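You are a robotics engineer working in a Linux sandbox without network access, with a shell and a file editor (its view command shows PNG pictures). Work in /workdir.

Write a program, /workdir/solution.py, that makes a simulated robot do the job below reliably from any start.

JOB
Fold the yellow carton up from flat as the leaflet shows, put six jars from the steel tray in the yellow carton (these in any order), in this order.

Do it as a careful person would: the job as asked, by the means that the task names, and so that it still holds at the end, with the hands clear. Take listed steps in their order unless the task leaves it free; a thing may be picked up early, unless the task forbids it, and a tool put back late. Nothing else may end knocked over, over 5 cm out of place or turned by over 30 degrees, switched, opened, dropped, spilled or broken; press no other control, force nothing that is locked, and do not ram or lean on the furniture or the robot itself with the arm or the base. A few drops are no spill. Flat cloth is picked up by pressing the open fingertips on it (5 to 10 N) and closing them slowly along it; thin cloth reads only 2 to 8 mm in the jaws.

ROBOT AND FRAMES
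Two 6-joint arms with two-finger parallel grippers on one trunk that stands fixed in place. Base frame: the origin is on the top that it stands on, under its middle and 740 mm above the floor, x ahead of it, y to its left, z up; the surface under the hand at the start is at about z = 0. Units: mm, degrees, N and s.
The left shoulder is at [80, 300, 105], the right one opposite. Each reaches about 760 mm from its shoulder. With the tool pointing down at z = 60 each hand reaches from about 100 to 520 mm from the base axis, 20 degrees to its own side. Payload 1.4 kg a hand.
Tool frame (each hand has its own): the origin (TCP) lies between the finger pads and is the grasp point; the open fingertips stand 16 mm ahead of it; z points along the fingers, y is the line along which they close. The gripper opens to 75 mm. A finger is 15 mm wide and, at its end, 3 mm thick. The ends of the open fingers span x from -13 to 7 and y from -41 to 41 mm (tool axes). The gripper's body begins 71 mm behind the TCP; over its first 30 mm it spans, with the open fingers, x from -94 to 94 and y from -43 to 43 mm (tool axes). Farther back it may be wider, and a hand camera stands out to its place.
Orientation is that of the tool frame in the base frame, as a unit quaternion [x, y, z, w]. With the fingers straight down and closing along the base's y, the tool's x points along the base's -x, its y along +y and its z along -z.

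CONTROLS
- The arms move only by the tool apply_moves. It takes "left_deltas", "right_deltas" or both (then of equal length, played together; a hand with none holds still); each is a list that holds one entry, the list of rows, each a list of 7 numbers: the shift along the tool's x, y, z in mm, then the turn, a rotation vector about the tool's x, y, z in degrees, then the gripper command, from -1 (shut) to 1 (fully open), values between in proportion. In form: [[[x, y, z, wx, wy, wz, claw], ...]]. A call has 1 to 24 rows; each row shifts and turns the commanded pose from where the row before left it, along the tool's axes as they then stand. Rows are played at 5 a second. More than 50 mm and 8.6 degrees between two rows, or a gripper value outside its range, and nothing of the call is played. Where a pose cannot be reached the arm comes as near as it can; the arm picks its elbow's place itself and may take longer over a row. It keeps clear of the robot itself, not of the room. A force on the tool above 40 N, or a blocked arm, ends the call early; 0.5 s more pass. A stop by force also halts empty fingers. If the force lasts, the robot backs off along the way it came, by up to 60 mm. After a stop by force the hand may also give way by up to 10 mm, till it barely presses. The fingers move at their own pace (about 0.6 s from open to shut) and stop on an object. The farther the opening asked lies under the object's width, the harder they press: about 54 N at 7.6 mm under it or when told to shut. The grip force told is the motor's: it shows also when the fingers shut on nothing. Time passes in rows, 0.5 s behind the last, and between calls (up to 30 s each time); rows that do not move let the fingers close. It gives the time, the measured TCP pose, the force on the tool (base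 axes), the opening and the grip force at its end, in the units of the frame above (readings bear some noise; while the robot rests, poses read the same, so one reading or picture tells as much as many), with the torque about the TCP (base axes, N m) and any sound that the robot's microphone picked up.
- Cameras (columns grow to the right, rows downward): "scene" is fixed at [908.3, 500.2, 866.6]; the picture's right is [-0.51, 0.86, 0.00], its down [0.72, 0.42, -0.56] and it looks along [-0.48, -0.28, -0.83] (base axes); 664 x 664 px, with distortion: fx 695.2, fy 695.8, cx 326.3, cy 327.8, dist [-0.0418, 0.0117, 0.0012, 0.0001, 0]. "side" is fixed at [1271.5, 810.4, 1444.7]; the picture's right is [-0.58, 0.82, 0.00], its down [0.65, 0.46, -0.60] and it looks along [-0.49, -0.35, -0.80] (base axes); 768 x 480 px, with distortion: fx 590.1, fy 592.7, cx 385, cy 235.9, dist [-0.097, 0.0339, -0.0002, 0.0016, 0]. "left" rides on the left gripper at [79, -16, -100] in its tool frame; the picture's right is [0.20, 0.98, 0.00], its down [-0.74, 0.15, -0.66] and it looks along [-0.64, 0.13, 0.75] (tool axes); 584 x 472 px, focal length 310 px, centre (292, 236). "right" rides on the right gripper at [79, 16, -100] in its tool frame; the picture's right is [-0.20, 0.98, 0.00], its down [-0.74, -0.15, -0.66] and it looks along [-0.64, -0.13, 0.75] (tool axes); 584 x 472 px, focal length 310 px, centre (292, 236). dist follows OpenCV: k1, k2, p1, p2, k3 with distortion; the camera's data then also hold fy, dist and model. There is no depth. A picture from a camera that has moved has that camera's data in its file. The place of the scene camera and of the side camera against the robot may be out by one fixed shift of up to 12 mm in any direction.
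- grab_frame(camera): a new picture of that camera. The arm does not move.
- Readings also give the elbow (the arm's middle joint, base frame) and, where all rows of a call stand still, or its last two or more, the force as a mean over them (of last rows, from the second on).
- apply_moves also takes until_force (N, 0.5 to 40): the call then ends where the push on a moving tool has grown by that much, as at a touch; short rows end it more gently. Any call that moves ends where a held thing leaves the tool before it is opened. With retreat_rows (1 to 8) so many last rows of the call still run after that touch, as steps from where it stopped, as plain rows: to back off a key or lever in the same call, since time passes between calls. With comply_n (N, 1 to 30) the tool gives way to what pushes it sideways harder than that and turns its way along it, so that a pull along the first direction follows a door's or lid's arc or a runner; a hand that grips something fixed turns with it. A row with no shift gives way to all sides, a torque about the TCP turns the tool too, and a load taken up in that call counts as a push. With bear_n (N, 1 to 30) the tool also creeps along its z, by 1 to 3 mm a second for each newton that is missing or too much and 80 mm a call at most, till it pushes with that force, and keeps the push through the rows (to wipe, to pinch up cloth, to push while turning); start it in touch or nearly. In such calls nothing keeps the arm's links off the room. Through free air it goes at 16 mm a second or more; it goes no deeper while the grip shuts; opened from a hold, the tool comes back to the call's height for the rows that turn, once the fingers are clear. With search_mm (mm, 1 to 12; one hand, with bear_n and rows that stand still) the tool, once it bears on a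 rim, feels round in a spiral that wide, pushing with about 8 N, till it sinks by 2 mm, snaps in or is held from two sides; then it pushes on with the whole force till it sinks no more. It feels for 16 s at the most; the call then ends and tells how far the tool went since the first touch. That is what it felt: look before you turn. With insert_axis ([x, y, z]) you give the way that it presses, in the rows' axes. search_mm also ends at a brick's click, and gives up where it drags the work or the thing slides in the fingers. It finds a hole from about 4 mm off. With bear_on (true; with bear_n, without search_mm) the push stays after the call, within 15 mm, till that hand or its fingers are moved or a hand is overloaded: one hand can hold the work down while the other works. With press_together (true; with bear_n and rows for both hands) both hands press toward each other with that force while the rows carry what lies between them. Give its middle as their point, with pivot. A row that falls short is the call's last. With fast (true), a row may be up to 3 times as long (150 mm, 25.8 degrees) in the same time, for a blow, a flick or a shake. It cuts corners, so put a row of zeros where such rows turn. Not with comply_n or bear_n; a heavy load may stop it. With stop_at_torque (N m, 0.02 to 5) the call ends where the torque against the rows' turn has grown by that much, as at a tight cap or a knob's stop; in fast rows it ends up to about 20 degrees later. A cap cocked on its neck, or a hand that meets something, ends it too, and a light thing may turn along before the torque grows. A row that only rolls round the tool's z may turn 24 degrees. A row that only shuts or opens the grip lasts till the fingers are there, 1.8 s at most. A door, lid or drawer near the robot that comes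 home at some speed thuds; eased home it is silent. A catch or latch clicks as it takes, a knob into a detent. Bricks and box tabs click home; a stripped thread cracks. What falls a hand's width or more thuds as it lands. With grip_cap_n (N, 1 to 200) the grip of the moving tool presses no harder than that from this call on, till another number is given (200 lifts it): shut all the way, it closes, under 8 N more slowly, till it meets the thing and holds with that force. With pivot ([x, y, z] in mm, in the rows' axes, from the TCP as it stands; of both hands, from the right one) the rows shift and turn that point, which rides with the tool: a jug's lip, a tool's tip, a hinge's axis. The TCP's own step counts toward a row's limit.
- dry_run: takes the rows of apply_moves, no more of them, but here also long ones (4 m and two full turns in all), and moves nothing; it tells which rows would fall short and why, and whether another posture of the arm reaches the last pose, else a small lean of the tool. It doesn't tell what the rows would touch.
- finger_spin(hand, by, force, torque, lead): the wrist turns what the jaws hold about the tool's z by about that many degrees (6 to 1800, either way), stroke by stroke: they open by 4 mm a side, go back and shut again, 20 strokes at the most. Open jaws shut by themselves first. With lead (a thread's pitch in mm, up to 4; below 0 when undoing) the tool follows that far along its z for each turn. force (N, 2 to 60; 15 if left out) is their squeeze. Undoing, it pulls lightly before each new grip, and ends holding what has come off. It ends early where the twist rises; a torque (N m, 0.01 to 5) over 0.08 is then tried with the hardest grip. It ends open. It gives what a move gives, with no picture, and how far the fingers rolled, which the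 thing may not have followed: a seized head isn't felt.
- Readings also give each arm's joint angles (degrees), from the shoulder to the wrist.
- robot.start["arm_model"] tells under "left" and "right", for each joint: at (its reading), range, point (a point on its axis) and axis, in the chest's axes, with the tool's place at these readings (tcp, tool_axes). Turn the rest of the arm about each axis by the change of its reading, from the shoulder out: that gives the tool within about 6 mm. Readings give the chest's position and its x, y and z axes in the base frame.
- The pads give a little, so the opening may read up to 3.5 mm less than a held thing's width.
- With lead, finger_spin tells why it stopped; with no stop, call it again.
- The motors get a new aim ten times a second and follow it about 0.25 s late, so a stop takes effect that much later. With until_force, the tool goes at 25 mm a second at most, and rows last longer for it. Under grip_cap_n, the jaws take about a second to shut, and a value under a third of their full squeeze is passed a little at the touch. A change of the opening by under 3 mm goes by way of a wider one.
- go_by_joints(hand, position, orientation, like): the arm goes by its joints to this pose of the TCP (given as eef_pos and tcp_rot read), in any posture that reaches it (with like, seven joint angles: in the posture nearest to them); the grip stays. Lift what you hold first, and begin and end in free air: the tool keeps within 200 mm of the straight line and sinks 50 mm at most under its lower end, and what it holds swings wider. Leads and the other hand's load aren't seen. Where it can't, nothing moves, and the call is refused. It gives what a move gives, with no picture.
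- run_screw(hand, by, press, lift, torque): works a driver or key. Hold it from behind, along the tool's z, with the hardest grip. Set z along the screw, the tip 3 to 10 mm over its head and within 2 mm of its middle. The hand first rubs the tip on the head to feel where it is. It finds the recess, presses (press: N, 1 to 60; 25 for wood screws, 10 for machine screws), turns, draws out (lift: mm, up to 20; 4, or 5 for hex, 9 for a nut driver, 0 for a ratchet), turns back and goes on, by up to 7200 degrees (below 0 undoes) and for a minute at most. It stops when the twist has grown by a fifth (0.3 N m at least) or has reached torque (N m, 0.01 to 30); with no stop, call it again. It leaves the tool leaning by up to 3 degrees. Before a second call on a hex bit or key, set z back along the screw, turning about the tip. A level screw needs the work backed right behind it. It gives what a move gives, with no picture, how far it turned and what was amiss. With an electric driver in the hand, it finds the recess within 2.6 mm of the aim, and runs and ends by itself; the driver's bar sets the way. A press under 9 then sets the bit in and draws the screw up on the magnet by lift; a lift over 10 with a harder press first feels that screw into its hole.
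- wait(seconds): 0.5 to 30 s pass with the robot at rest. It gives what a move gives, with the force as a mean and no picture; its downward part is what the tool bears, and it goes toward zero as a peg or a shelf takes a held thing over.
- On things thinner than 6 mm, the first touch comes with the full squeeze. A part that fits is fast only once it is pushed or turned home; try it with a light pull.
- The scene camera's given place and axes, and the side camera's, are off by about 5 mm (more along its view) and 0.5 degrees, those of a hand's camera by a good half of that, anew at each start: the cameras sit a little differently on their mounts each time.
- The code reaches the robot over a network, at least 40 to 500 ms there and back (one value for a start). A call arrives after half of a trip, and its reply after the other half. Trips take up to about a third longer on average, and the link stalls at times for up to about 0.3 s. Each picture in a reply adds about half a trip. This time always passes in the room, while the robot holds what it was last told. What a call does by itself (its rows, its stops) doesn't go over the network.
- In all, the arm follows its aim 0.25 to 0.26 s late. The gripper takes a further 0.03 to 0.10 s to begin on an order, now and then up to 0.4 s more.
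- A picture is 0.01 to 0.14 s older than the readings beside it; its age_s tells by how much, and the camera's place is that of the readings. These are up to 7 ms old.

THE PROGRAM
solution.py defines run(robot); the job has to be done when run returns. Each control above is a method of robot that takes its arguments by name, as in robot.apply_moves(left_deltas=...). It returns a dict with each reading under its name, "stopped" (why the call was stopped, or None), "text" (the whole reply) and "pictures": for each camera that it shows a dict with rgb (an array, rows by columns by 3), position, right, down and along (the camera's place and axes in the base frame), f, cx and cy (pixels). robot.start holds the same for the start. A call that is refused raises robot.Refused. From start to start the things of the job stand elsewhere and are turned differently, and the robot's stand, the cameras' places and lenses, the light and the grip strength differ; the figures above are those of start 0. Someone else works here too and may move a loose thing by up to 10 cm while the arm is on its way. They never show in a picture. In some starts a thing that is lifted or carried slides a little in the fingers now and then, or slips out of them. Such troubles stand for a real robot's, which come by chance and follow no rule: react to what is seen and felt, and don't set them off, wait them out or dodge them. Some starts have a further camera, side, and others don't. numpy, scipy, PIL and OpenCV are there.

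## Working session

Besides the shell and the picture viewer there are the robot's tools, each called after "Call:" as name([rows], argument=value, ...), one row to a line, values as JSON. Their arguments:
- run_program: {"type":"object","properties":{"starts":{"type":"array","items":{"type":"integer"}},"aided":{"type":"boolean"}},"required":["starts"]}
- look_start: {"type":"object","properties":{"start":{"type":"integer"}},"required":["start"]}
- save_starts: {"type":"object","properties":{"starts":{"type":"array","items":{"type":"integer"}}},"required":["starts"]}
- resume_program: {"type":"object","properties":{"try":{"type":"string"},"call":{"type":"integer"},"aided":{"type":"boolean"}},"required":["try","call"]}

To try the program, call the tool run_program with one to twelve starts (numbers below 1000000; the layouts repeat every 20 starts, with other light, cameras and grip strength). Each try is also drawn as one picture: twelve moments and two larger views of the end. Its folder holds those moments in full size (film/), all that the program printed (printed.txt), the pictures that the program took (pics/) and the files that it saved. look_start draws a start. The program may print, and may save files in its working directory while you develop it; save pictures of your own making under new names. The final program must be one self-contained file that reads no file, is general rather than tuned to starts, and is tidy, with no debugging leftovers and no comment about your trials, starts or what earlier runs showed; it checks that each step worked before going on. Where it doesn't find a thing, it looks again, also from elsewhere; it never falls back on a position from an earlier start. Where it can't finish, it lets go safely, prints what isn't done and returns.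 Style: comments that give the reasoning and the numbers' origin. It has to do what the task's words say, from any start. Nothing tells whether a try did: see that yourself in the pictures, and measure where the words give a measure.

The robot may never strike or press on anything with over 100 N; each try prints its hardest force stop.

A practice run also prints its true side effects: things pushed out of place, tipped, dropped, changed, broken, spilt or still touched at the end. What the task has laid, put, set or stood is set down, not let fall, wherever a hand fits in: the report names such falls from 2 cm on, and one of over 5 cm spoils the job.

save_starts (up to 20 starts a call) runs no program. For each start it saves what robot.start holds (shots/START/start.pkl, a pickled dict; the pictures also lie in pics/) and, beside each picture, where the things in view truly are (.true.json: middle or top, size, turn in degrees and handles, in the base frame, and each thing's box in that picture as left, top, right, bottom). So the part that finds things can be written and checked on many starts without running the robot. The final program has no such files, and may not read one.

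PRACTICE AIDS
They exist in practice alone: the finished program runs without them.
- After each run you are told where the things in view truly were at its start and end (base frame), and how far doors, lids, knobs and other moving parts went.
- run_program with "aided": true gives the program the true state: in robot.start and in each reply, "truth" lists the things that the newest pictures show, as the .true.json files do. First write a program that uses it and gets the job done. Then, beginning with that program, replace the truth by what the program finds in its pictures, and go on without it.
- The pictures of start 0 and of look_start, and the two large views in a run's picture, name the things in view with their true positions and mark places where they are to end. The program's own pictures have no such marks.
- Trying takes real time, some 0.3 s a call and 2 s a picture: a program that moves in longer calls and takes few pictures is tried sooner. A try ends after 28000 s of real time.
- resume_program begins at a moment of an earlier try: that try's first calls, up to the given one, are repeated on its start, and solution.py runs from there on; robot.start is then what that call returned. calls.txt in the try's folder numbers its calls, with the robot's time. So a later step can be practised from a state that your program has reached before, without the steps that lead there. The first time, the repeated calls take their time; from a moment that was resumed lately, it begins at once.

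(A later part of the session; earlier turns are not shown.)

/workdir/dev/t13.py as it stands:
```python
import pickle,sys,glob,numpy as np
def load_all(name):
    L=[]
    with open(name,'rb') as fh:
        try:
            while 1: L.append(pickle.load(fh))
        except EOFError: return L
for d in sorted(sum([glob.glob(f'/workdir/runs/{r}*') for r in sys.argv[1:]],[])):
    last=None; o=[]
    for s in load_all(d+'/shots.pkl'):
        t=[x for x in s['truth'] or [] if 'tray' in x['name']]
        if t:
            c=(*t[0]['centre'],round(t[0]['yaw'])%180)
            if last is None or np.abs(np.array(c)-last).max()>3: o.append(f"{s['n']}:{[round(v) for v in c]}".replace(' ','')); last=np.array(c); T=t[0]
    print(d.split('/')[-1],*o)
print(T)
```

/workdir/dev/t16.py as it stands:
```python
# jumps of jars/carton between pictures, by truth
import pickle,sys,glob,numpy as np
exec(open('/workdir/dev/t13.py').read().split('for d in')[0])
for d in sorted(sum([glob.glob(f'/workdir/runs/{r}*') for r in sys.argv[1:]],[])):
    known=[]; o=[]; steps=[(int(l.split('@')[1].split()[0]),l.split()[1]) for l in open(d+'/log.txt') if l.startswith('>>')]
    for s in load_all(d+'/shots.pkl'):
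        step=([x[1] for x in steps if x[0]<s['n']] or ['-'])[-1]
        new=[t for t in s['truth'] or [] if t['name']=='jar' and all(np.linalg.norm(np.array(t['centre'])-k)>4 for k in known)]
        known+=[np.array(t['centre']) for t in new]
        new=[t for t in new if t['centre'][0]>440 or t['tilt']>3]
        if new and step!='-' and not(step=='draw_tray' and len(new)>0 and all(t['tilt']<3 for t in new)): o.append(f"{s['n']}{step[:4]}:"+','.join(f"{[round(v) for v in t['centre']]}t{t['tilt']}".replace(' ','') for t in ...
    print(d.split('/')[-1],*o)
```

Call:
run_program(starts=[20,35,36,37,38,29,21,26,42,47], aided=true)

```text
start 20: the program ran to its end; ended at 201 s after 90 calls; force stops 0; side effects: none; picture: runs/032_start20/film.png
truly, at the start (base frame, mm): yellow carton middle [294.0, 211.0, 2.0], turned -158.0 degrees; jar middle [773.0, 209.0, 54.0], turned -154.0 degrees; yellow carton inside top [295.0, 207.0, 3.0], turned -158.0 degrees; jar middle [687.0, 199.0, 54.0], turned -170.0 degrees; jar middle [763.0, 296.0, 54.0], turned -162.0 degrees; jar middle [677.0, 286.0, 54.0], turned -179.0 degrees; jar middle [697.0, 112.0, 54.0], turned -165.0 degrees; jar middle [783.0, 122.0, 54.0], turned 173.0 degrees; yellow carton left outer wall middle [440.0, 270.0, 2.0], turned to 0.0 degrees (shut 90.0, open 0.0); yellow carton left wall top middle [467.0, 281.0, 2.0], turned to 0.0 degrees (shut 90.0, open 0.0); yellow carton left front ear middle [407.0, 382.0, 2.0], turned to 0.0 degrees (shut 90.0, open 0.0); yellow carton left inner wall middle [495.0, 292.0, 2.0], turned to 0.0 degrees (shut 90.0, open 0.0); yellow carton front wall middle [249.0, 320.0, 2.0], turned to 0.0 degrees (shut 90.0, open 0.0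); yellow carton left back ear middle [495.0, 166.0, 2.0], turned to 0.0 degrees (shut 90.0, open 0.0); leaflet middle [344.0, -99.0, 133.0], turned -178.0 degrees; yellow carton back wall middle [338.0, 101.0, 2.0], turned to 0.0 degrees (shut 90.0, open 0.0)
truly, at the end (base frame, mm): yellow carton middle [223.0, 327.0, 2.0], turned -137.0 degrees; jar middle [773.0, 209.0, 54.0], turned -154.0 degrees; jar middle [687.0, 199.0, 54.0], turned -170.0 degrees; jar middle [763.0, 296.0, 54.0], turned -162.0 degrees; jar middle [677.0, 286.0, 54.0], turned -179.0 degrees; jar middle [697.0, 112.0, 54.0], turned -165.0 degrees; jar middle [783.0, 122.0, 54.0], turned 173.0 degrees; yellow carton left back ear middle [426.0, 359.0, 2.0], turned to -0.0 degrees (shut 90.0, open 0.0); yellow carton left wall top middle [359.0, 456.0, 2.0], turned to 0.0 degrees (shut 90.0, open 0.0); yellow carton left outer wall middle [337.0, 436.0, 2.0], turned to -0.0 degrees (shut 90.0, open 0.0); yellow carton left inner wall middle [380.0, 476.0, 2.0], turned to 0.0 degrees (shut 90.0, open 0.0); leaflet middle [344.0, -99.0, 133.0], turned -178.0 degrees; yellow carton back wall middle [304.0, 242.0, 2.0], turned to -0.1 degrees (shut 90.0, open 0.0); yellow carton left front ear middle [265.0, 528.0, 2.0], turned to -0.0 degrees (shut 90.0, open 0.0); steel tray middle [730.0, 204.0, 7.0], turned -173.0 degrees; yellow carton front wall middle [142.0, 413.0, 2.0], turned to 0.0 degrees (shut 90.0, open 0.0)
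truly, parts that move: yellow carton left outer wall turns from 90 (shut) to 0 (open) degrees: 0 at the start, 0 to 0 on the way, -0 at the end; yellow carton left wall top turns from 90 (shut) to 0 (open) degrees: 0 at the start, 0 to 0 on the way, 0 at the end; yellow carton left front ear turns from 90 (shut) to 0 (open) degrees: 0 at the start, 0 to 0 on the way, -0 at the end; yellow carton left inner wall turns from 90 (shut) to 0 (open) degrees: 0 at the start, 0 to 0 on the way, 0 at the end; yellow carton front wall turns from 90 (shut) to 0 (open) degrees: 0 at the start, 0 to 0 on the way, 0 at the end; yellow carton left back ear turns from 90 (shut) to 0 (open) degrees: 0 at the start, 0 to 0 on the way, -0 at the end; yellow carton back wall turns from 90 (shut) to 0 (open) degrees: 0 at the start, -0.1 to 0 on the way, -0.1 at the end; yellow carton right outer wall turns from 90 (shut) to 0 (open) degrees: 0 at the start, 0 to 0 on the way, 0 at the end

start 35: the program ran to its end; ended at 644 s after 252 calls; force stops 0; side effects: none; picture: runs/032_start35/film.png
truly, at the start (base frame, mm): yellow carton middle [288.0, 236.0, 2.0], turned -180.0 degrees; jar middle [710.0, 135.0, 54.0], turned -161.0 degrees; yellow carton inside top [288.0, 232.0, 3.0], turned -180.0 degrees; jar middle [624.0, 47.0, 54.0], turned -172.0 degrees; jar middle [624.0, 135.0, 54.0], turned -177.0 degrees; jar middle [710.0, 47.0, 54.0], turned 166.0 degrees; jar middle [624.0, 223.0, 54.0], turned 174.0 degrees; jar middle [710.0, 223.0, 54.0], turned -169.0 degrees; yellow carton left outer wall middle [445.0, 237.0, 2.0], turned to 0.0 degrees (shut 90.0, open 0.0); yellow carton left front ear middle [456.0, 354.0, 2.0], turned to 0.0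 degrees (shut 90.0, open 0.0); yellow carton left wall top middle [475.0, 237.0, 2.0], turned to 0.0 degrees (shut 90.0, open 0.0); yellow carton front wall middle [287.0, 354.0, 2.0], turned to 0.0 degrees (shut 90.0, open 0.0); yellow carton left inner wall middle [505.0, 237.0, 2.0], turned to 0.0 degrees (shut 90.0, open 0.0); leaflet middle [380.0, -115.0, 133.0], turned 180.0 degrees; yellow carton left back ear middle [457.0, 120.0, 2.0], turned to 0.0 degrees (shut 90.0, open 0.0); yellow carton back wall middle [288.0, 118.0, 2.0], turned to 0.0 degrees (shut 90.0, open 0.0)
truly, at the end (base frame, mm): yellow carton middle [334.0, 220.0, 2.0], turned 75.0 degrees; jar middle [288.0, 228.0, 53.0], turned 159.0 degrees; yellow carton inside top [331.0, 221.0, 3.0], turned 75.0 degrees; jar middle [305.0, 306.0, 53.0], turned -164.0 degrees; jar middle [264.0, 157.0, 53.0], turned 165.0 degrees; jar middle [368.0, 210.0, 53.0], turned 156.0 degrees; jar middle [391.0, 286.0, 53.0], turned 156.0 degrees; jar middle [346.0, 133.0, 53.0], turned -155.0 degrees; leaflet middle [380.0, -116.0, 133.0], turned 180.0 degrees; yellow carton back wall middle [244.0, 245.0, 28.0], turned to 86.2 degrees (shut 90.0, open 0.0); yellow carton right back ear middle [318.0, 357.0, 29.0], turned to 89.7 degrees (shut 90.0, open 0.0); yellow carton right wall top middle [368.0, 343.0, 55.0], turned to 80.6 degrees (shut 90.0, open 0.0); yellow carton right inner wall middle [367.0, 340.0, 30.0], turned to 98.5 degrees (shut 90.0, open 0.0); yellow carton right outer wall middle [369.0, 347.0, 28.0], turned to 89.5 degrees (shut 90.0, open 0.0); yellow carton right front ear middle [418.0, 330.0, 30.0], turned to 89.7 degrees (shut 90.0, open 0.0); yellow carton left back ear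 middle [251.0, 111.0, 29.0], turned to 89.7 degrees (shut 90.0, open 0.0)
truly, parts that move: yellow carton left outer wall turns from 90 (shut) to 0 (open) degrees: 0 at the start, 0 to 92.7 on the way, 89.5 at the end; yellow carton left front ear turns from 90 (shut) to 0 (open) degrees: 0 at the start, -6.9 to 150.9 on the way, 89.7 at the end; yellow carton left wall top turns from 90 (shut) to 0 (open) degrees: 0 at the start, -1.3 to 96.1 on the way, 80.7 at the end; yellow carton front wall turns from 90 (shut) to 0 (open) degrees: 0 at the start, 0 to 139.6 on the way, 86.1 at the end; yellow carton left inner wall turns from 90 (shut) to 0 (open) degrees: 0 at the start, -1.5 to 111.9 on the way, 98.4 at the end; yellow carton left back ear turns from 90 (shut) to 0 (open) degrees: 0 at the start, -1.4 to 148.4 on the way, 89.7 at the end; yellow carton back wall turns from 90 (shut) to 0 (open) degrees: 0 at the start, -0.1 to 141.1 on the way, 86.2 at the end; yellow carton right outer wall turns from 90 (shut) to 0 (open) degrees: 0 at the start, 0 to 91.1 on the way, 89.5 at the end

start 36: the program ran to its end; ended at 572 s after 231 calls; force stops 0; side effects: none; picture: runs/032_start36/film.png
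truly, at the start (base frame, mm): yellow carton middle [299.0, 199.0, 2.0], turned 174.0 degrees; jar middle [621.0, 194.0, 54.0], turned 14.0 degrees; yellow carton inside top [298.0, 195.0, 3.0], turned 174.0 degrees; jar middle [707.0, 187.0, 54.0], turned -2.0 degrees; jar middle [699.0, 99.0, 54.0], turned -11.0 degrees; jar middle [629.0, 282.0, 54.0], turned -19.0 degrees; jar middle [613.0, 107.0, 54.0], turned 6.0 degrees; jar middle [715.0, 274.0, 54.0], turned 3.0 degrees; yellow carton left front ear middle [480.0, 296.0, 2.0], turned to 0.0 degrees (shut 90.0, open 0.0); yellow carton front wall middle [312.0, 316.0, 2.0], turned to 0.0 degrees (shut 90.0, open 0.0); yellow carton left outer wall middle [455.0, 181.0, 2.0], turned to 0.0 degrees (shut 90.0, open 0.0); yellow carton left wall top middle [485.0, 178.0, 2.0], turned to 0.0 degrees (shut 90.0, open 0.0); leaflet middle [353.0, -113.0, 133.0], turned 176.0 degrees; yellow carton left inner wall middle [514.0, 175.0, 2.0], turned to 0.0 degrees (shut 90.0, open 0.0); yellow carton left back ear middle [454.0, 64.0, 2.0], turned to 0.0 degrees (shut 90.0, open 0.0); yellow carton back wall middle [285.0, 81.0, 2.0], turned to 0.0 degrees (shut 90.0, open 0.0)
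truly, at the end (base frame, mm): yellow carton middle [357.0, 213.0, 2.0], turned 82.0 degrees; jar middle [321.0, 294.0, 53.0], turned 18.0 degrees; yellow carton inside top [353.0, 214.0, 3.0], turned 82.0 degrees; jar middle [306.0, 219.0, 53.0], turned -32.0 degrees; jar middle [298.0, 146.0, 53.0], turned -12.0 degrees; jar middle [402.0, 285.0, 53.0], turned -35.0 degrees; jar middle [383.0, 131.0, 53.0], turned 7.0 degrees; jar middle [393.0, 209.0, 53.0], turned -23.0 degrees; leaflet middle [353.0, -113.0, 133.0], turned 176.0 degrees; yellow carton right front ear middle [425.0, 333.0, 30.0], turned to 89.7 degrees (shut 90.0, open 0.0); steel tray middle [653.0, 175.0, 7.0], turned -5.0 degrees; yellow carton front wall middle [450.0, 201.0, 28.0], turned to 86.0 degrees (shut 90.0, open 0.0); yellow carton right wall top middle [374.0, 340.0, 55.0], turned to 80.8 degrees (shut 90.0, open 0.0); yellow carton right outer wall middle [374.0, 343.0, 28.0], turned to 89.5 degrees (shut 90.0, open 0.0); yellow carton right inner wall middle [373.0, 336.0, 30.0], turned to 98.3 degrees (shut 90.0, open 0.0); yellow carton right back ear middle [323.0, 346.0, 30.0], turned to 89.7 degrees (shut 90.0, open 0.0)
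truly, parts that move: yellow carton left front ear turns from 90 (shut) to 0 (open) degrees: 0 at the start, -5.7 to 154.5 on the way, 89.7 at the end; yellow carton front wall turns from 90 (shut) to 0 (open) degrees: 0 at the start, 0 to 138.6 on the way, 86 at the end; yellow carton left outer wall turns from 90 (shut) to 0 (open) degrees: 0 at the start, -0.1 to 93.6 on the way, 89.5 at the end; yellow carton left wall top turns from 90 (shut) to 0 (open) degrees: 0 at the start, 0 to 94.3 on the way, 79.7 at the end; yellow carton left inner wall turns from 90 (shut) to 0 (open) degrees: 0 at the start, 0 to 109 on the way, 99.4 at the end; yellow carton left back ear turns from 90 (shut) to 0 (open) degrees: 0 at the start, -0.8 to 150.8 on the way, 89.7 at the end; yellow carton back wall turns from 90 (shut) to 0 (open) degrees: 0 at the start, -0.1 to 138.5 on the way, 86 at the end; yellow carton right outer wall turns from 90 (shut) to 0 (open) degrees: 0 at the start, 0 to 92.2 on the way, 89.5 at the end

start 37: the program ran to its end; ended at 640 s after 297 calls; force stops 1, the hardest at 40 N; side effects: none; picture: runs/032_start37/film.png
truly, at the start (base frame, mm): yellow carton middle [314.0, 231.0, 2.0], turned 169.0 degrees; jar middle [679.0, 297.0, 54.0], turned -13.0 degrees; yellow carton inside top [313.0, 227.0, 3.0], turned 169.0 degrees; jar middle [683.0, 121.0, 54.0], turned 12.0 degrees; jar middle [767.0, 210.0, 54.0], turned 4.0 degrees; jar middle [681.0, 209.0, 54.0], turned 20.0 degrees; jar middle [765.0, 298.0, 54.0], turned 9.0 degrees; jar middle [769.0, 122.0, 54.0], turned -5.0 degrees; yellow carton front wall middle [336.0, 347.0, 2.0], turned to 0.0 degrees (shut 90.0, open 0.0); yellow carton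 left front ear middle [502.0, 314.0, 2.0], turned to 0.0 degrees (shut 90.0, open 0.0); yellow carton left outer wall middle [469.0, 201.0, 2.0], turned to 0.0 degrees (shut 90.0, open 0.0); yellow carton left wall top middle [498.0, 196.0, 2.0], turned to 0.0 degrees (shut 90.0, open 0.0); yellow carton left inner wall middle [527.0, 190.0, 2.0], turned to 0.0 degrees (shut 90.0, open 0.0); leaflet middle [437.0, -106.0, 133.0], turned -164.0 degrees; yellow carton back wall middle [292.0, 115.0, 2.0], turned to 0.0 degrees (shut 90.0, open 0.0); yellow carton left back ear middle [458.0, 84.0, 2.0], turned to 0.0 degrees (shut 90.0, open 0.0)
truly, at the end (base frame, mm): yellow carton middle [353.0, 214.0, 2.0], turned 75.0 degrees; jar middle [317.0, 300.0, 53.0], turned 26.0 degrees; yellow carton inside top [349.0, 215.0, 3.0], turned 75.0 degrees; jar middle [300.0, 227.0, 53.0], turned -34.0 degrees; jar middle [284.0, 154.0, 53.0], turned -7.0 degrees; jar middle [729.0, 283.0, 54.0], turned 8.0 degrees; jar middle [726.0, 108.0, 54.0], turned -6.0 degrees; jar middle [725.0, 195.0, 54.0], turned 2.0 degrees; leaflet middle [437.0, -106.0, 133.0], turned -164.0 degrees; yellow carton back wall middle [262.0, 238.0, 28.0], turned to 86.2 degrees (shut 90.0, open 0.0); yellow carton right back ear middle [335.0, 351.0, 30.0], turned to 89.7 degrees (shut 90.0, open 0.0); yellow carton right wall top middle [385.0, 338.0, 55.0], turned to 81.1 degrees (shut 90.0, open 0.0); yellow carton right inner wall middle [384.0, 334.0, 29.0], turned to 98.0 degrees (shut 90.0, open 0.0); yellow carton right outer wall middle [386.0, 341.0, 28.0], turned to 89.5 degrees (shut 90.0, open 0.0); yellow carton right front ear middle [435.0, 324.0, 30.0], turned to 89.7 degrees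 (shut 90.0, open 0.0); yellow carton left back ear middle [270.0, 104.0, 30.0], turned to 89.7 degrees (shut 90.0, open 0.0)
truly, parts that move: yellow carton front wall turns from 90 (shut) to 0 (open) degrees: 0 at the start, 0 to 138.9 on the way, 86.2 at the end; yellow carton left front ear turns from 90 (shut) to 0 (open) degrees: 0 at the start, -6.3 to 151.2 on the way, 89.7 at the end; yellow carton left outer wall turns from 90 (shut) to 0 (open) degrees: 0 at the start, 0 to 93.1 on the way, 89.5 at the end; yellow carton left wall top turns from 90 (shut) to 0 (open) degrees: 0 at the start, -0.2 to 97 on the way, 81.2 at the end; yellow carton left inner wall turns from 90 (shut) to 0 (open) degrees: 0 at the start, 0 to 108.7 on the way, 97.9 at the end; yellow carton back wall turns from 90 (shut) to 0 (open) degrees: 0 at the start, -0.1 to 140.2 on the way, 86.2 at the end; yellow carton left back ear turns from 90 (shut) to 0 (open) degrees: 0 at the start, -0.7 to 146.2 on the way, 89.7 at the end; yellow carton right outer wall turns from 90 (shut) to 0 (open) degrees: 0 at the start, 0 to 91.9 on the way, 89.5 at the end

start 38: the program ran to its end; ended at 525 s after 233 calls; force stops 0; side effects: none; picture: runs/032_start38/film.png
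truly, at the start (base frame, mm): yellow carton middle [269.0, 191.0, 2.0], turned -178.0 degrees; jar middle [658.0, 1.0, 54.0], turned 161.0 degrees; yellow carton inside top [269.0, 187.0, 3.0], turned -178.0 degrees; jar middle [674.0, 176.0, 54.0], turned -174.0 degrees; jar middle [666.0, 89.0, 54.0], turned -166.0 degrees; jar middle [589.0, 184.0, 54.0], turned 169.0 degrees; jar middle [572.0, 9.0, 54.0], turned -177.0 degrees; jar middle [580.0, 97.0, 54.0], turned 178.0 degrees; yellow carton left front ear middle [433.0, 314.0, 2.0], turned to 0.0 degrees (shut 90.0, open 0.0); yellow carton left outer wall middle [426.0, 197.0, 2.0], turned to 0.0 degrees (shut 90.0, open 0.0); yellow carton left wall top middle [456.0, 198.0, 2.0], turned to 0.0 degrees (shut 90.0, open 0.0); yellow carton left inner wall middle [485.0, 199.0, 2.0], turned to 0.0 degrees (shut 90.0, open 0.0); yellow carton front wall middle [264.0, 309.0, 2.0], turned to 0.0 degrees (shut 90.0, open 0.0); leaflet middle [270.0, -118.0, 133.0], turned 179.0 degrees; yellow carton left back ear middle [442.0, 81.0, 2.0], turned to 0.0 degrees (shut 90.0, open 0.0); yellow carton back wall middle [273.0, 73.0, 2.0], turned to 0.0 degrees (shut 90.0, open 0.0)
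truly, at the end (base frame, mm): yellow carton middle [329.0, 219.0, 2.0], turned 82.0 degrees; jar middle [290.0, 304.0, 53.0], turned 177.0 degrees; yellow carton inside top [325.0, 220.0, 3.0], turned 82.0 degrees; jar middle [283.0, 225.0, 53.0], turned 177.0 degrees; jar middle [272.0, 150.0, 53.0], turned 164.0 degrees; jar middle [373.0, 290.0, 53.0], turned 155.0 degrees; jar middle [353.0, 140.0, 53.0], turned -144.0 degrees; jar middle [364.0, 219.0, 53.0], turned 160.0 degrees; yellow carton right back ear middle [295.0, 352.0, 30.0], turned to 89.7 degrees (shut 90.0, open 0.0); yellow carton back wall middle [237.0, 231.0, 28.0], turned to 86.1 degrees (shut 90.0, open 0.0); leaflet middle [270.0, -118.0, 133.0], turned 179.0 degrees; yellow carton right wall top middle [346.0, 346.0, 55.0], turned to 80.6 degrees (shut 90.0, open 0.0); yellow carton right inner wall middle [346.0, 342.0, 30.0], turned to 98.6 degrees (shut 90.0, open 0.0); yellow carton right outer wall middle [347.0, 349.0, 28.0], turned to 89.5 degrees (shut 90.0, open 0.0); yellow carton right front ear middle [397.0, 339.0, 30.0], turned to 89.7 degrees (shut 90.0, open 0.0); yellow carton left back ear middle [261.0, 99.0, 30.0], turned to 89.7 degrees (shut 90.0, open 0.0)
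truly, parts that move: yellow carton left front ear turns from 90 (shut) to 0 (open) degrees: 0 at the start, -3.9 to 155.1 on the way, 89.7 at the end; yellow carton left outer wall turns from 90 (shut) to 0 (open) degrees: 0 at the start, 0 to 93.1 on the way, 89.5 at the end; yellow carton left wall top turns from 90 (shut) to 0 (open) degrees: 0 at the start, -0.2 to 91.4 on the way, 80.1 at the end; yellow carton left inner wall turns from 90 (shut) to 0 (open) degrees: 0 at the start, 0 to 107.9 on the way, 99 at the end; yellow carton front wall turns from 90 (shut) to 0 (open) degrees: 0 at the start, 0 to 137.4 on the way, 86.1 at the end; yellow carton left back ear turns from 90 (shut) to 0 (open) degrees: 0 at the start, -1.1 to 154 on the way, 89.7 at the end; yellow carton back wall turns from 90 (shut) to 0 (open) degrees: 0 at the start, -0.1 to 136.7 on the way, 86.1 at the end; yellow carton right outer wall turns from 90 (shut) to 0 (open) degrees: 0 at the start, 0 to 90.5 on the way, 89.5 at the end

start 29: the program ran to its end; ended at 596 s after 242 calls; force stops 0; side effects: none; picture: runs/032_start29/film.png
truly, at the start (base frame, mm): yellow carton middle [331.0, 206.0, 2.0], turned -172.0 degrees; jar middle [766.0, 54.0, 54.0], turned 7.0 degrees; yellow carton inside top [332.0, 202.0, 3.0], turned -172.0 degrees; jar middle [680.0, 49.0, 54.0], turned 23.0 degrees; jar middle [761.0, 142.0, 54.0], turned 12.0 degrees; jar middle [686.0, -39.0, 54.0], turned 15.0 degrees; jar middle [675.0, 137.0, 54.0], turned -10.0 degrees; jar middle [772.0, -34.0, 54.0], turned -2.0 degrees; yellow carton front wall middle [315.0, 323.0, 2.0], turned to 0.0 degrees (shut 90.0, open 0.0); yellow carton left front ear middle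 [482.0, 345.0, 2.0], turned to 0.0 degrees (shut 90.0, open 0.0); yellow carton left outer wall middle [487.0, 228.0, 2.0], turned to 0.0 degrees (shut 90.0, open 0.0); yellow carton left wall top middle [517.0, 232.0, 2.0], turned to 0.0 degrees (shut 90.0, open 0.0); yellow carton left inner wall middle [546.0, 236.0, 2.0], turned to 0.0 degrees (shut 90.0, open 0.0); leaflet middle [323.0, -94.0, 133.0], turned -173.0 degrees; yellow carton back wall middle [348.0, 89.0, 2.0], turned to 0.0 degrees (shut 90.0, open 0.0); yellow carton left back ear middle [515.0, 114.0, 2.0], turned to 0.0 degrees (shut 90.0, open 0.0)
truly, at the end (base frame, mm): yellow carton middle [319.0, 218.0, 2.0], turned 74.0 degrees; jar middle [276.0, 230.0, 53.0], turned -18.0 degrees; yellow carton inside top [315.0, 219.0, 3.0], turned 74.0 degrees; jar middle [288.0, 304.0, 53.0], turned 53.0 degrees; jar middle [250.0, 158.0, 53.0], turned -4.0 degrees; jar middle [351.0, 208.0, 53.0], turned 12.0 degrees; jar middle [373.0, 280.0, 53.0], turned -31.0 degrees; jar middle [330.0, 134.0, 53.0], turned 25.0 degrees; yellow carton back wall middle [230.0, 243.0, 28.0], turned to 87.1 degrees (shut 90.0, open 0.0); leaflet middle [323.0, -94.0, 133.0], turned -173.0 degrees; yellow carton right back ear middle [304.0, 355.0, 29.0], turned to 89.7 degrees (shut 90.0, open 0.0); yellow carton right wall top middle [353.0, 341.0, 55.0], turned to 80.1 degrees (shut 90.0, open 0.0); yellow carton right inner wall middle [352.0, 337.0, 30.0], turned to 99.0 degrees (shut 90.0, open 0.0); yellow carton right outer wall middle [354.0, 344.0, 28.0], turned to 89.5 degrees (shut 90.0, open 0.0); yellow carton right front ear middle [403.0, 327.0, 30.0], turned to 89.7 degrees (shut 90.0, open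 0.0); yellow carton left back ear middle [236.0, 109.0, 29.0], turned to 89.7 degrees (shut 90.0, open 0.0)
truly, parts that move: yellow carton front wall turns from 90 (shut) to 0 (open) degrees: 0 at the start, 0 to 140.1 on the way, 86 at the end; yellow carton left front ear turns from 90 (shut) to 0 (open) degrees: 0 at the start, -8.1 to 149.7 on the way, 89.7 at the end; yellow carton left outer wall turns from 90 (shut) to 0 (open) degrees: 0 at the start, 0 to 93.1 on the way, 89.5 at the end; yellow carton left wall top turns from 90 (shut) to 0 (open) degrees: 0 at the start, 0 to 98 on the way, 80.4 at the end; yellow carton left inner wall turns from 90 (shut) to 0 (open) degrees: 0 at the start, 0 to 112.4 on the way, 98.7 at the end; yellow carton back wall turns from 90 (shut) to 0 (open) degrees: 0 at the start, -0.1 to 138.4 on the way, 87.1 at the end; yellow carton left back ear turns from 90 (shut) to 0 (open) degrees: 0 at the start, -0.8 to 151.2 on the way, 89.7 at the end; yellow carton right outer wall turns from 90 (shut) to 0 (open) degrees: 0 at the start, 0 to 90.5 on the way, 89.5 at the end

start 21: the program ran to its end; ended at 543 s after 248 calls; force stops 0; side effects: none; picture: runs/032_start21/film.png
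truly, at the start (base frame, mm): yellow carton middle [283.0, 186.0, 2.0], turned -179.0 degrees; jar middle [696.0, 50.0, 54.0], turned 110.0 degrees; yellow carton inside top [283.0, 182.0, 3.0], turned -179.0 degrees; jar middle [606.0, 134.0, 54.0], turned 99.0 degrees; jar middle [782.0, 138.0, 54.0], turned 85.0 degrees; jar middle [608.0, 48.0, 54.0], turned 77.0 degrees; jar middle [694.0, 136.0, 54.0], turned 94.0 degrees; jar middle [784.0, 52.0, 54.0], turned 102.0 degrees; yellow carton left front ear middle [449.0, 307.0, 2.0], turned to 0.0 degrees (shut 90.0, open 0.0); yellow carton left outer wall middle [440.0, 190.0, 2.0], turned to 0.0 degrees (shut 90.0, open 0.0); yellow carton front wall middle [280.0, 304.0, 2.0], turned to 0.0 degrees (shut 90.0, open 0.0); yellow carton left wall top middle [470.0, 191.0, 2.0], turned to 0.0 degrees (shut 90.0, open 0.0); yellow carton left inner wall middle [499.0, 192.0, 2.0], turned to 0.0 degrees (shut 90.0, open 0.0); leaflet middle [380.0, -115.0, 133.0], turned 180.0 degrees; yellow carton left back ear middle [455.0, 74.0, 2.0], turned to 0.0 degrees (shut 90.0, open 0.0); yellow carton back wall middle [286.0, 68.0, 2.0], turned to 0.0 degrees (shut 90.0, open 0.0)
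truly, at the end (base frame, mm): yellow carton middle [315.0, 203.0, 2.0], turned 67.0 degrees; jar middle [272.0, 215.0, 53.0], turned 56.0 degrees; yellow carton inside top [311.0, 204.0, 3.0], turned 67.0 degrees; jar middle [351.0, 187.0, 53.0], turned 69.0 degrees; jar middle [239.0, 152.0, 53.0], turned 51.0 degrees; jar middle [292.0, 289.0, 53.0], turned 93.0 degrees; jar middle [313.0, 116.0, 53.0], turned 116.0 degrees; jar middle [375.0, 263.0, 53.0], turned 21.0 degrees; yellow carton front wall middle [401.0, 167.0, 28.0], turned to 86.0 degrees (shut 90.0, open 0.0); leaflet middle [380.0, -116.0, 133.0], turned 180.0 degrees; steel tray middle [698.0, 102.0, 7.0], turned 91.0 degrees; yellow carton right front ear middle [411.0, 301.0, 30.0], turned to 89.7 degrees (shut 90.0, open 0.0); yellow carton right wall top middle [364.0, 321.0, 55.0], turned to 79.9 degrees (shut 90.0, open 0.0); yellow carton right inner wall middle [362.0, 317.0, 30.0], turned to 99.2 degrees (shut 90.0, open 0.0); yellow carton right outer wall middle [365.0, 324.0, 28.0], turned to 89.5 degrees (shut 90.0, open 0.0); yellow carton left front ear middle [313.0, 65.0, 30.0], turned to 89.7 degrees (shut 90.0, open 0.0)
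truly, parts that move: yellow carton left front ear turns from 90 (shut) to 0 (open) degrees: 0 at the start, -2.7 to 151 on the way, 89.7 at the end; yellow carton left outer wall turns from 90 (shut) to 0 (open) degrees: 0 at the start, -0.2 to 93.5 on the way, 89.5 at the end; yellow carton front wall turns from 90 (shut) to 0 (open) degrees: 0 at the start, 0 to 136.5 on the way, 86 at the end; yellow carton left wall top turns from 90 (shut) to 0 (open) degrees: 0 at the start, -0.1 to 97.6 on the way, 79.8 at the end; yellow carton left inner wall turns from 90 (shut) to 0 (open) degrees: 0 at the start, -0.3 to 111.5 on the way, 99.3 at the end; yellow carton left back ear turns from 90 (shut) to 0 (open) degrees: 0 at the start, -2.9 to 148.8 on the way, 89.7 at the end; yellow carton back wall turns from 90 (shut) to 0 (open) degrees: 0 at the start, -0.1 to 136.7 on the way, 86 at the end; yellow carton right outer wall turns from 90 (shut) to 0 (open) degrees: 0 at the start, -0.1 to 91.9 on the way, 89.5 at the end

start 26: the program ran to its end; ended at 593 s after 257 calls; force stops 3, the hardest at 40 N; side effects: none; picture: runs/032_start26/film.png
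truly, at the start (base frame, mm): yellow carton middle [347.0, 211.0, 2.0], turned -159.0 degrees; jar middle [810.0, 113.0, 54.0], turned -14.0 degrees; yellow carton inside top [348.0, 207.0, 3.0], turned -159.0 degrees; jar middle [835.0, 287.0, 54.0], turned 0.0 degrees; jar middle [750.0, 299.0, 54.0], turned -22.0 degrees; jar middle [822.0, 200.0, 54.0], turned -5.0 degrees; jar middle [737.0, 212.0, 54.0], turned 11.0 degrees; jar middle [724.0, 125.0, 54.0], turned 3.0 degrees; yellow carton front wall middle [304.0, 321.0, 2.0], turned to 0.0 degrees (shut 90.0, open 0.0); yellow carton left outer wall middle [493.0, 268.0, 2.0], turned to 0.0 degrees (shut 90.0, open 0.0); yellow carton left front ear middle [462.0, 381.0, 2.0], turned to 0.0 degrees (shut 90.0, open 0.0); yellow carton left wall top middle [521.0, 279.0, 2.0], turned to 0.0 degrees (shut 90.0, open 0.0); yellow carton left inner wall middle [549.0, 289.0, 2.0], turned to 0.0 degrees (shut 90.0, open 0.0); yellow carton back wall middle [389.0, 101.0, 2.0], turned to 0.0 degrees (shut 90.0, open 0.0); leaflet middle [499.0, -109.0, 133.0], turned 173.0 degrees; yellow carton left back ear middle [546.0, 163.0, 2.0], turned to 0.0 degrees (shut 90.0, open 0.0)
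truly, at the end (base frame, mm): yellow carton middle [346.0, 217.0, 2.0], turned 90.0 degrees; jar middle [291.0, 295.0, 53.0], turned -17.0 degrees; yellow carton inside top [342.0, 217.0, 3.0], turned 90.0 degrees; jar middle [294.0, 219.0, 53.0], turned 7.0 degrees; jar middle [293.0, 141.0, 53.0], turned -6.0 degrees; jar middle [374.0, 295.0, 53.0], turned -29.0 degrees; jar middle [378.0, 140.0, 53.0], turned 32.0 degrees; jar middle [375.0, 220.0, 53.0], turned 13.0 degrees; yellow carton right back ear middle [294.0, 344.0, 30.0], turned to 89.7 degrees (shut 90.0, open 0.0); leaflet middle [499.0, -109.0, 133.0], turned 173.0 degrees; yellow carton right wall top middle [346.0, 344.0, 55.0], turned to 80.4 degrees (shut 90.0, open 0.0); yellow carton back wall middle [253.0, 216.0, 28.0], turned to 86.0 degrees (shut 90.0, open 0.0); yellow carton right outer wall middle [346.0, 348.0, 28.0], turned to 89.5 degrees (shut 90.0, open 0.0); yellow carton right inner wall middle [346.0, 340.0, 30.0], turned to 98.7 degrees (shut 90.0, open 0.0); yellow carton right front ear middle [397.0, 344.0, 30.0], turned to 89.7 degrees (shut 90.0, open 0.0); yellow carton left back ear middle [295.0, 89.0, 30.0], turned to 89.7 degrees (shut 90.0, open 0.0)
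truly, parts that move: yellow carton front wall turns from 90 (shut) to 0 (open) degrees: 0 at the start, 0 to 141.9 on the way, 86 at the end; yellow carton left outer wall turns from 90 (shut) to 0 (open) degrees: 0 at the start, 0 to 93.6 on the way, 89.5 at the end; yellow carton left front ear turns from 90 (shut) to 0 (open) degrees: 0 at the start, -11.8 to 140.2 on the way, 89.7 at the end; yellow carton left wall top turns from 90 (shut) to 0 (open) degrees: 0 at the start, 0 to 95.5 on the way, 80.1 at the end; yellow carton left inner wall turns from 90 (shut) to 0 (open) degrees: 0 at the start, 0 to 113.5 on the way, 99.1 at the end; yellow carton back wall turns from 90 (shut) to 0 (open) degrees: 0 at the start, -0.1 to 137.4 on the way, 86 at the end; yellow carton left back ear turns from 90 (shut) to 0 (open) degrees: 0 at the start, -1.2 to 148.3 on the way, 89.7 at the end; yellow carton right outer wall turns from 90 (shut) to 0 (open) degrees: 0 at the start, -0.1 to 91.8 on the way, 89.5 at the end

start 42: the program ran to its end; ended at 709 s after 334 calls; force stops 0; side effects: snack jar was dropped, not set down; jar was let fall 11 cm into its place; picture: runs/032_start42/film.png
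truly, at the start (base frame, mm): yellow carton middle [304.0, 216.0, 2.0], turned -174.0 degrees; jar middle [624.0, 223.0, 54.0], turned 174.0 degrees; yellow carton inside top [305.0, 213.0, 3.0], turned -174.0 degrees; jar middle [710.0, 135.0, 54.0], turned -161.0 degrees; jar middle [710.0, 223.0, 54.0], turned -169.0 degrees; jar middle [624.0, 135.0, 54.0], turned -177.0 degrees; jar middle [710.0, 47.0, 54.0], turned 166.0 degrees; jar middle [624.0, 47.0, 54.0], turned -172.0 degrees; yellow carton left front ear middle [461.0, 349.0, 2.0], turned to 0.0 degrees (shut 90.0, open 0.0); yellow carton left outer wall middle [461.0, 232.0, 2.0], turned to 0.0 degrees (shut 90.0, open 0.0); yellow carton left wall top middle [491.0, 235.0, 2.0], turned to 0.0 degrees (shut 90.0, open 0.0); yellow carton front wall middle [292.0, 334.0, 2.0], turned to 0.0 degrees (shut 90.0, open 0.0); yellow carton left inner wall middle [520.0, 238.0, 2.0], turned to 0.0 degrees (shut 90.0, open 0.0); leaflet middle [311.0, -99.0, 133.0], turned 173.0 degrees; yellow carton left back ear middle [484.0, 117.0, 2.0], turned to 0.0 degrees (shut 90.0, open 0.0); yellow carton back wall middle [316.0, 99.0, 2.0], turned to 0.0 degrees (shut 90.0, open 0.0)
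truly, at the end (base frame, mm): yellow carton middle [336.0, 220.0, 2.0], turned 83.0 degrees; jar middle [295.0, 306.0, 53.0], turned -179.0 degrees; yellow carton inside top [332.0, 220.0, 3.0], turned 83.0 degrees; jar middle [285.0, 228.0, 53.0], turned -179.0 degrees; jar middle [305.0, 132.0, 53.0], turned 168.0 degrees; jar middle [379.0, 294.0, 53.0], turned -166.0 degrees; jar middle [359.0, 143.0, 53.0], turned -142.0 degrees; jar middle [376.0, 27.0, 26.0], turned 99.0 degrees; yellow carton back wall middle [243.0, 232.0, 28.0], turned to 86.2 degrees (shut 90.0, open 0.0); yellow carton right back ear middle [301.0, 353.0, 29.0], turned to 89.7 degrees (shut 90.0, open 0.0); leaflet middle [311.0, -100.0, 133.0], turned 173.0 degrees; yellow carton right wall top middle [352.0, 347.0, 55.0], turned to 80.6 degrees (shut 90.0, open 0.0); yellow carton right inner wall middle [351.0, 343.0, 30.0], turned to 98.5 degrees (shut 90.0, open 0.0); yellow carton right outer wall middle [352.0, 350.0, 28.0], turned to 89.5 degrees (shut 90.0, open 0.0); yellow carton left back ear middle [268.0, 100.0, 29.0], turned to 89.7 degrees (shut 90.0, open 0.0); yellow carton left wall top middle [319.0, 93.0, 55.0], turned to 80.8 degrees (shut 90.0, open 0.0)
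truly, parts that move: yellow carton left front ear turns from 90 (shut) to 0 (open) degrees: 0 at the start, -1.3 to 154 on the way, 89.7 at the end; yellow carton left outer wall turns from 90 (shut) to 0 (open) degrees: 0 at the start, 0 to 92.9 on the way, 89.5 at the end; yellow carton left wall top turns from 90 (shut) to 0 (open) degrees: 0 at the start, 0 to 97.5 on the way, 80.8 at the end; yellow carton front wall turns from 90 (shut) to 0 (open) degrees: 0 at the start, 0 to 134.8 on the way, 86.1 at the end; yellow carton left inner wall turns from 90 (shut) to 0 (open) degrees: 0 at the start, 0 to 108.3 on the way, 98.4 at the end; yellow carton left back ear turns from 90 (shut) to 0 (open) degrees: 0 at the start, -6.6 to 154.3 on the way, 89.7 at the end; yellow carton back wall turns from 90 (shut) to 0 (open) degrees: 0 at the start, -0.1 to 139.1 on the way, 86.2 at the end; yellow carton right outer wall turns from 90 (shut) to 0 (open) degrees: 0 at the start, 0 to 91.4 on the way, 89.5 at the end

start 47: the program ran to its end; ended at 616 s after 254 calls; force stops 2, the hardest at 40 N; side effects: none; picture: runs/032_start47/film.png
truly, at the start (base frame, mm): yellow carton middle [376.0, 190.0, 2.0], turned -176.0 degrees; jar middle [696.0, 234.0, 54.0], turned -19.0 degrees; yellow carton inside top [376.0, 186.0, 3.0], turned -176.0 degrees; jar middle [774.0, 138.0, 54.0], turned -2.0 degrees; jar middle [766.0, 50.0, 54.0], turned -11.0 degrees; jar middle [782.0, 226.0, 54.0], turned 3.0 degrees; jar middle [680.0, 58.0, 54.0], turned 6.0 degrees; jar middle [688.0, 146.0, 54.0], turned 14.0 degrees; yellow carton front wall middle [368.0, 308.0, 2.0], turned to 0.0 degrees (shut 90.0, open 0.0); yellow carton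 left front ear middle [537.0, 318.0, 2.0], turned to 0.0 degrees (shut 90.0, open 0.0); yellow carton left outer wall middle [533.0, 201.0, 2.0], turned to 0.0 degrees (shut 90.0, open 0.0); leaflet middle [333.0, -115.0, 133.0], turned 176.0 degrees; yellow carton left wall top middle [563.0, 203.0, 2.0], turned to 0.0 degrees (shut 90.0, open 0.0); yellow carton right front ear middle [199.0, 295.0, 2.0], turned to 0.0 degrees (shut 90.0, open 0.0); yellow carton right outer wall middle [219.0, 179.0, 2.0], turned to 0.0 degrees (shut 90.0, open 0.0); yellow carton left inner wall middle [592.0, 205.0, 2.0], turned to 0.0 degrees (shut 90.0, open 0.0)
truly, at the end (base frame, mm): yellow carton middle [331.0, 224.0, 2.0], turned 90.0 degrees; jar middle [285.0, 304.0, 53.0], turned -7.0 degrees; yellow carton inside top [327.0, 224.0, 3.0], turned 90.0 degrees; jar middle [281.0, 227.0, 53.0], turned 17.0 degrees; jar middle [280.0, 151.0, 53.0], turned 3.0 degrees; jar middle [372.0, 315.0, 53.0], turned 13.0 degrees; jar middle [362.0, 154.0, 53.0], turned 25.0 degrees; jar middle [372.0, 229.0, 53.0], turned -7.0 degrees; steel tray middle [727.0, 125.0, 7.0], turned 2.0 degrees; leaflet middle [332.0, -116.0, 133.0], turned 176.0 degrees; yellow carton front wall middle [424.0, 224.0, 28.0], turned to 86.0 degrees (shut 90.0, open 0.0); yellow carton left front ear middle [383.0, 96.0, 30.0], turned to 89.7 degrees (shut 90.0, open 0.0); yellow carton left wall top middle [331.0, 96.0, 55.0], turned to 79.4 degrees (shut 90.0, open 0.0); yellow carton left inner wall middle [331.0, 100.0, 30.0], turned to 99.7 degrees (shut 90.0, open 0.0); yellow carton left outer wall middle [331.0, 93.0, 28.0], turned to 89.5 degrees (shut 90.0, open 0.0); yellow carton right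 front ear middle [383.0, 352.0, 30.0], turned to 89.7 degrees (shut 90.0, open 0.0)
truly, parts that move: yellow carton front wall turns from 90 (shut) to 0 (open) degrees: 0 at the start, 0 to 137.5 on the way, 86 at the end; yellow carton left front ear turns from 90 (shut) to 0 (open) degrees: 0 at the start, -4 to 147.3 on the way, 89.7 at the end; yellow carton left outer wall turns from 90 (shut) to 0 (open) degrees: 0 at the start, 0 to 92.2 on the way, 89.5 at the end; yellow carton left wall top turns from 90 (shut) to 0 (open) degrees: 0 at the start, 0 to 95.2 on the way, 79.4 at the end; yellow carton right front ear turns from 90 (shut) to 0 (open) degrees: 0 at the start, -4 to 157.7 on the way, 89.7 at the end; yellow carton right outer wall turns from 90 (shut) to 0 (open) degrees: 0 at the start, 0 to 91.6 on the way, 89.5 at the end; yellow carton left inner wall turns from 90 (shut) to 0 (open) degrees: 0 at the start, 0 to 111.4 on the way, 99.7 at the end; yellow carton back wall turns from 90 (shut) to 0 (open) degrees: 0 at the start, -0.1 to 140.9 on the way, 86.1 at the end
```

```bash
cd /workdir; ./S | sed -E 's/(!\([^)]*\))( [a-zA-Z][0-9]+\1)+/\1.../g; s/ real.*//' | cut -c4-330; python3 dev/t13.py 032 | head -10| cut -c4-; python3 dev/t16.py 032 | cut -c4-200 | grep " "; cat > F <<'E'
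#!/bin/bash
# L without the folds
/workdir/L "$1" "$2" "$3" 600 | sed -E 's/\| (\[[-0-9,]*\]( z[0-9]*)?( T[0-9]*)?)( [weoti][+-]*[0-9]*)*/\1/; s/stops so far: [0-9]*, the hardest at [0-9]* N//; s/the force on the tool passed its limit.*/F40/' | cut -c1-${4:-170}
E
chmod +x F; ./F 20 18 52
```

```text
_start20  w18 P18 P23 P29 P35 P41 P47 P53!(the carton could not be brought into pla) w61 P61 P67 P73 P78!(there is no room to push) w80 P80!(there is no room to push) w82 P82!(there is no room to push) w84 P84!(there is no room to push) w86 P86!(there is no room to push) w88 P88!(there is no room to push)  1426), ('each', 142
_start21  w18 P18 w32 C32 e47 e55 C55 e70 e78 l86 C86 l101 C101 k117 C117** k141 C141** FOLDED C169 T176 j182 j190 j198 j206 j214 j222 R232 R241 DONE
_start26  w18 P18 w32 C32 e47 e55 C55 e70 e78 l86 C86 l101 C101 k116 C116** k137 C137** FOLDED T161 j171 j179 j187 j195 j203 j211 R219# R232 R241# R248# DONE
_start29  w18 P18 w32 C32 e47 e55 C55 e70 e78 l86 C86 l101 C101 k117 C117** k138 C138** FOLDED C162 T169 j176 j184 j192 j200 j208 j216 R224 R233 DONE
_start35  w18 P18 w32 C32 e47 e55 C55 e70 e78 l86 C86 l101 C101 k117 C117** k141 C141** FOLDED C171 T178 j184 j192 j200 j208 j218 j228 R236 R244 DONE
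_start36  w18 P18 w32 C32 e47 e55 C55 e70 e78 l86 C86 l101 C101 k117 C117** k140 C140** FOLDED C163 T170 j177 j185 j193 j201 j209 j217 R225 DONE
_start37  w18 P18 w31 C31 e46 e54 C54 e69 e77 l85 C85 l100 C100 k116 C116** k139 C139** FOLDED C161 T168 j177 j187 j195 j205!(a jar has been moved)... R289# 'pack', 1668), ('until', 1297)] Trouble('not all six jars are in the carton (a jar has been moved)')
_start38  w18 P18 w32 C32 e49 e57 C57 e72 e80 l88 C88 l103 C103 k119 C119** k140 C140** FOLDED C164 T171 j177 j185 j193 j201 j209 j217 R225 DONE
_start42  w18 P18 w32 C32 e51 e59 C59 e74 e82 l90 C90 l105 C105 k121 C121** k151 C151** FOLDED C173 T180 j187 j195 j203 j211 j221 j229!(a jar is out of reach) j231 j257!(a jar has been moved)... R305 R320 ck', 1668), ('until', 1297)] Trouble('not all six jars are in the carton (a jar is not to be seen)')
_start47  w18 P18 w32 C32 e47 e55 C55 e70 e78 l86 C86 l101 C101 k117 C117 k152** k163 C163** FOLDED T186 j193 j201 j209 j217 j225 j233 R241# R248# DONE
_start20 20:[730,204,7,7]
_start21 178:[695,93,7,91] 182:[595,216,7,79] 239:[651,98,7,100] 248:[698,102,7,91]
_start26 163:[780,206,7,172] 168:[606,128,7,170] 229:[742,136,7,168] 239:[742,194,7,162] 254:[757,193,7,166]
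_start29 171:[723,52,7,4] 176:[598,186,7,9] 231:[697,38,7,17] 240:[729,48,7,10]
_start35 180:[667,135,7,0] 184:[602,222,7,3] 242:[647,131,7,8] 250:[665,134,7,5]
_start36 172:[664,191,7,175] 175:[628,257,7,176] 231:[653,175,7,175]
_start37 171:[724,210,7,1] 175:[625,198,7,176] 295:[692,196,7,0]
_start38 173:[623,93,7,175] 177:[594,148,7,175] 231:[615,75,7,176]
_start42 183:[667,135,7,0] 187:[592,122,7,176] 315:[627,133,7,174] 330:[670,134,7,178]
_start47 188:[731,142,7,175] 193:[563,103,7,174] 248:[699,121,7,3] 254:[727,125,7,2]
_start37 295retu:[729,283,54]t0,[726,108,54]t0,[725,195,54]t0
_start42 239move:[305,132,53]t49,[376,27,26]t90
 18 see [292,212,22] sh0.97 j6 moved[0,0,0] 0.4s err[-2,1,0] 
SURVEY [292.3 212.2 22.4] off [-1.7 1.2 0. ] zero [-0.1 -0.5 -0.1 0.1 0.7 -0.7] [ 0.1 -0. -1.2] {'left': array([ 4.5, 0.7, 0.4, -0.4, 0.1, -0.1]), 'scene': array([ 3. , -
>> raise_wall w+ @18 cpu8
>> push @18 cpu9
 shove [511,153,0] [522,232,0]
19 37s shove [513,144,132] e[-1,-2,3] f[9,-2,4] g0.0 [294,211,22] 
 20 see [292,212,22] sh0.96 j6 moved[0,0,0] 0.2s err[0,0,0] 
21 42s shove [528,231,19] e[8,-19,11] f[0,-2,3] g0.0 [285,235,32] 
22 44s shove [527,228,135] e[0,2,2] f[-13,2,-5] g0.0 [285,236,32] 
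 23 see [283,237,33] sh0.99 j6 moved[-11,4,-5] 0.2s err[0,0,1] 
>> push @23 cpu12
 shove [509,218,0] [508,242,0]
24 48s shove [513,213,132] e[0,1,2] f[-2,1,-1] g0.0 [285,236,32] 
 25 see [283,237,33] sh1.00 j6 moved[0,0,0] 0.3s err[0,0,1] 
26 52s shove [514,235,19] e[10,-23,11] f[1,-4,4] g0.0 [282,241,35] 
27 53s shove [514,247,19] e[11,-20,11] f[3,-2,4] g0.0 [280,245,36] 
28 55s shove [513,243,135] e[-1,0,2] f[-10,1,-5] g0.0 [280,245,36] 
 29 see [278,247,37] sh0.97 j6 moved[-3,3,0] 0.2s err[0,1,1] 
>> push @29 cpu15
 shove [393,152,0] [383,165,0]
30 60s shove [398,146,128] e[1,0,-2] f[8,-2,4] g0.0 [280,245,36] 
 31 see [278,247,37] sh0.99 j6 moved[0,0,0] 0.3s err[0,1,1] 
32 64s shove [392,158,18] e[20,-19,11] f[3,-3,2] g0.0 [276,251,37] 
33 65s shove [385,168,18] e[21,-18,10] f[4,-3,2] g0.0 [268,260,38] 
34 67s shove [387,164,129] e[0,0,-3] f[-3,2,-3] g0.0 [267,261,38] 
 35 see [265,262,38] sh1.00 j6 moved[-3,4,1] 0.2s err[0,0,0] 
>> push @35 cpu18
 shove [268,81,0] [258,93,0]
36 72s shove [273,75,130] e[1,0,1] f[6,-3,4] g0.0 [267,261,38] 
 37 see [265,262,38] sh1.00 j6 moved[0,0,0] 0.2s err[0,0,0] 
38 75s shove [264,84,19] e[18,-23,11] f[3,-4,4] g0.0 [265,266,37] 
39 77s shove [257,93,18] e[18,-24,11] f[2,-4,3] g0.0 [263,274,35] 
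40 79s shove [259,89,130] e[0,1,-2] f[-1,3,-3] g0.0 [263,274,35] 
 41 see [261,275,36] sh1.00 j6 moved[0,1,-1] 0.3s err[0,0,1] 
>> push @41 cpu21
 shove [488,267,0] [479,280,0]
42 86s shove [491,260,132] e[-1,-2,3] f[-6,1,0] g0.0 [263,274,35] 
 43 see [261,276,35] sh1.00 j6 moved[0,0,0] 0.4s err[0,1,0] 
44 90s shove [487,275,19] e[19,-18,12] f[5,-4,4] g0.0 [260,277,37] 
45 91s shove [481,286,19] e[19,-15,11] f[5,-3,4] g0.0 [254,281,39] 
46 93s shove [483,281,132] e[0,-1,0] f[-4,0,-3] g0.0 [254,281,39] 
 47 see [251,282,39] sh0.99 j6 moved[-1,3,1] 0.3s err[-1,0,0] 
>> push @47 cpu26
 shove [256,101,0] [246,113,0]
48 100s shove [262,94,128] e[1,-1,-1] f[4,-1,3] g0.0 [254,281,39] 
 49 see [252,282,39] sh1.00 j6 moved[0,0,0] 0.4s err[-1,0,0] 
50 104s shove [253,104,18] e[18,-22,10] f[4,-5,3] g0.0 [252,286,38] 
51 105s shove [246,113,18] e[19,-23,10] f[4,-7,2] g0.0 [250,295,36] 
52 107s shove [249,109,129] e[0,-1,-3] f[0,1,-2] g0.0 [250,295,36] 
```

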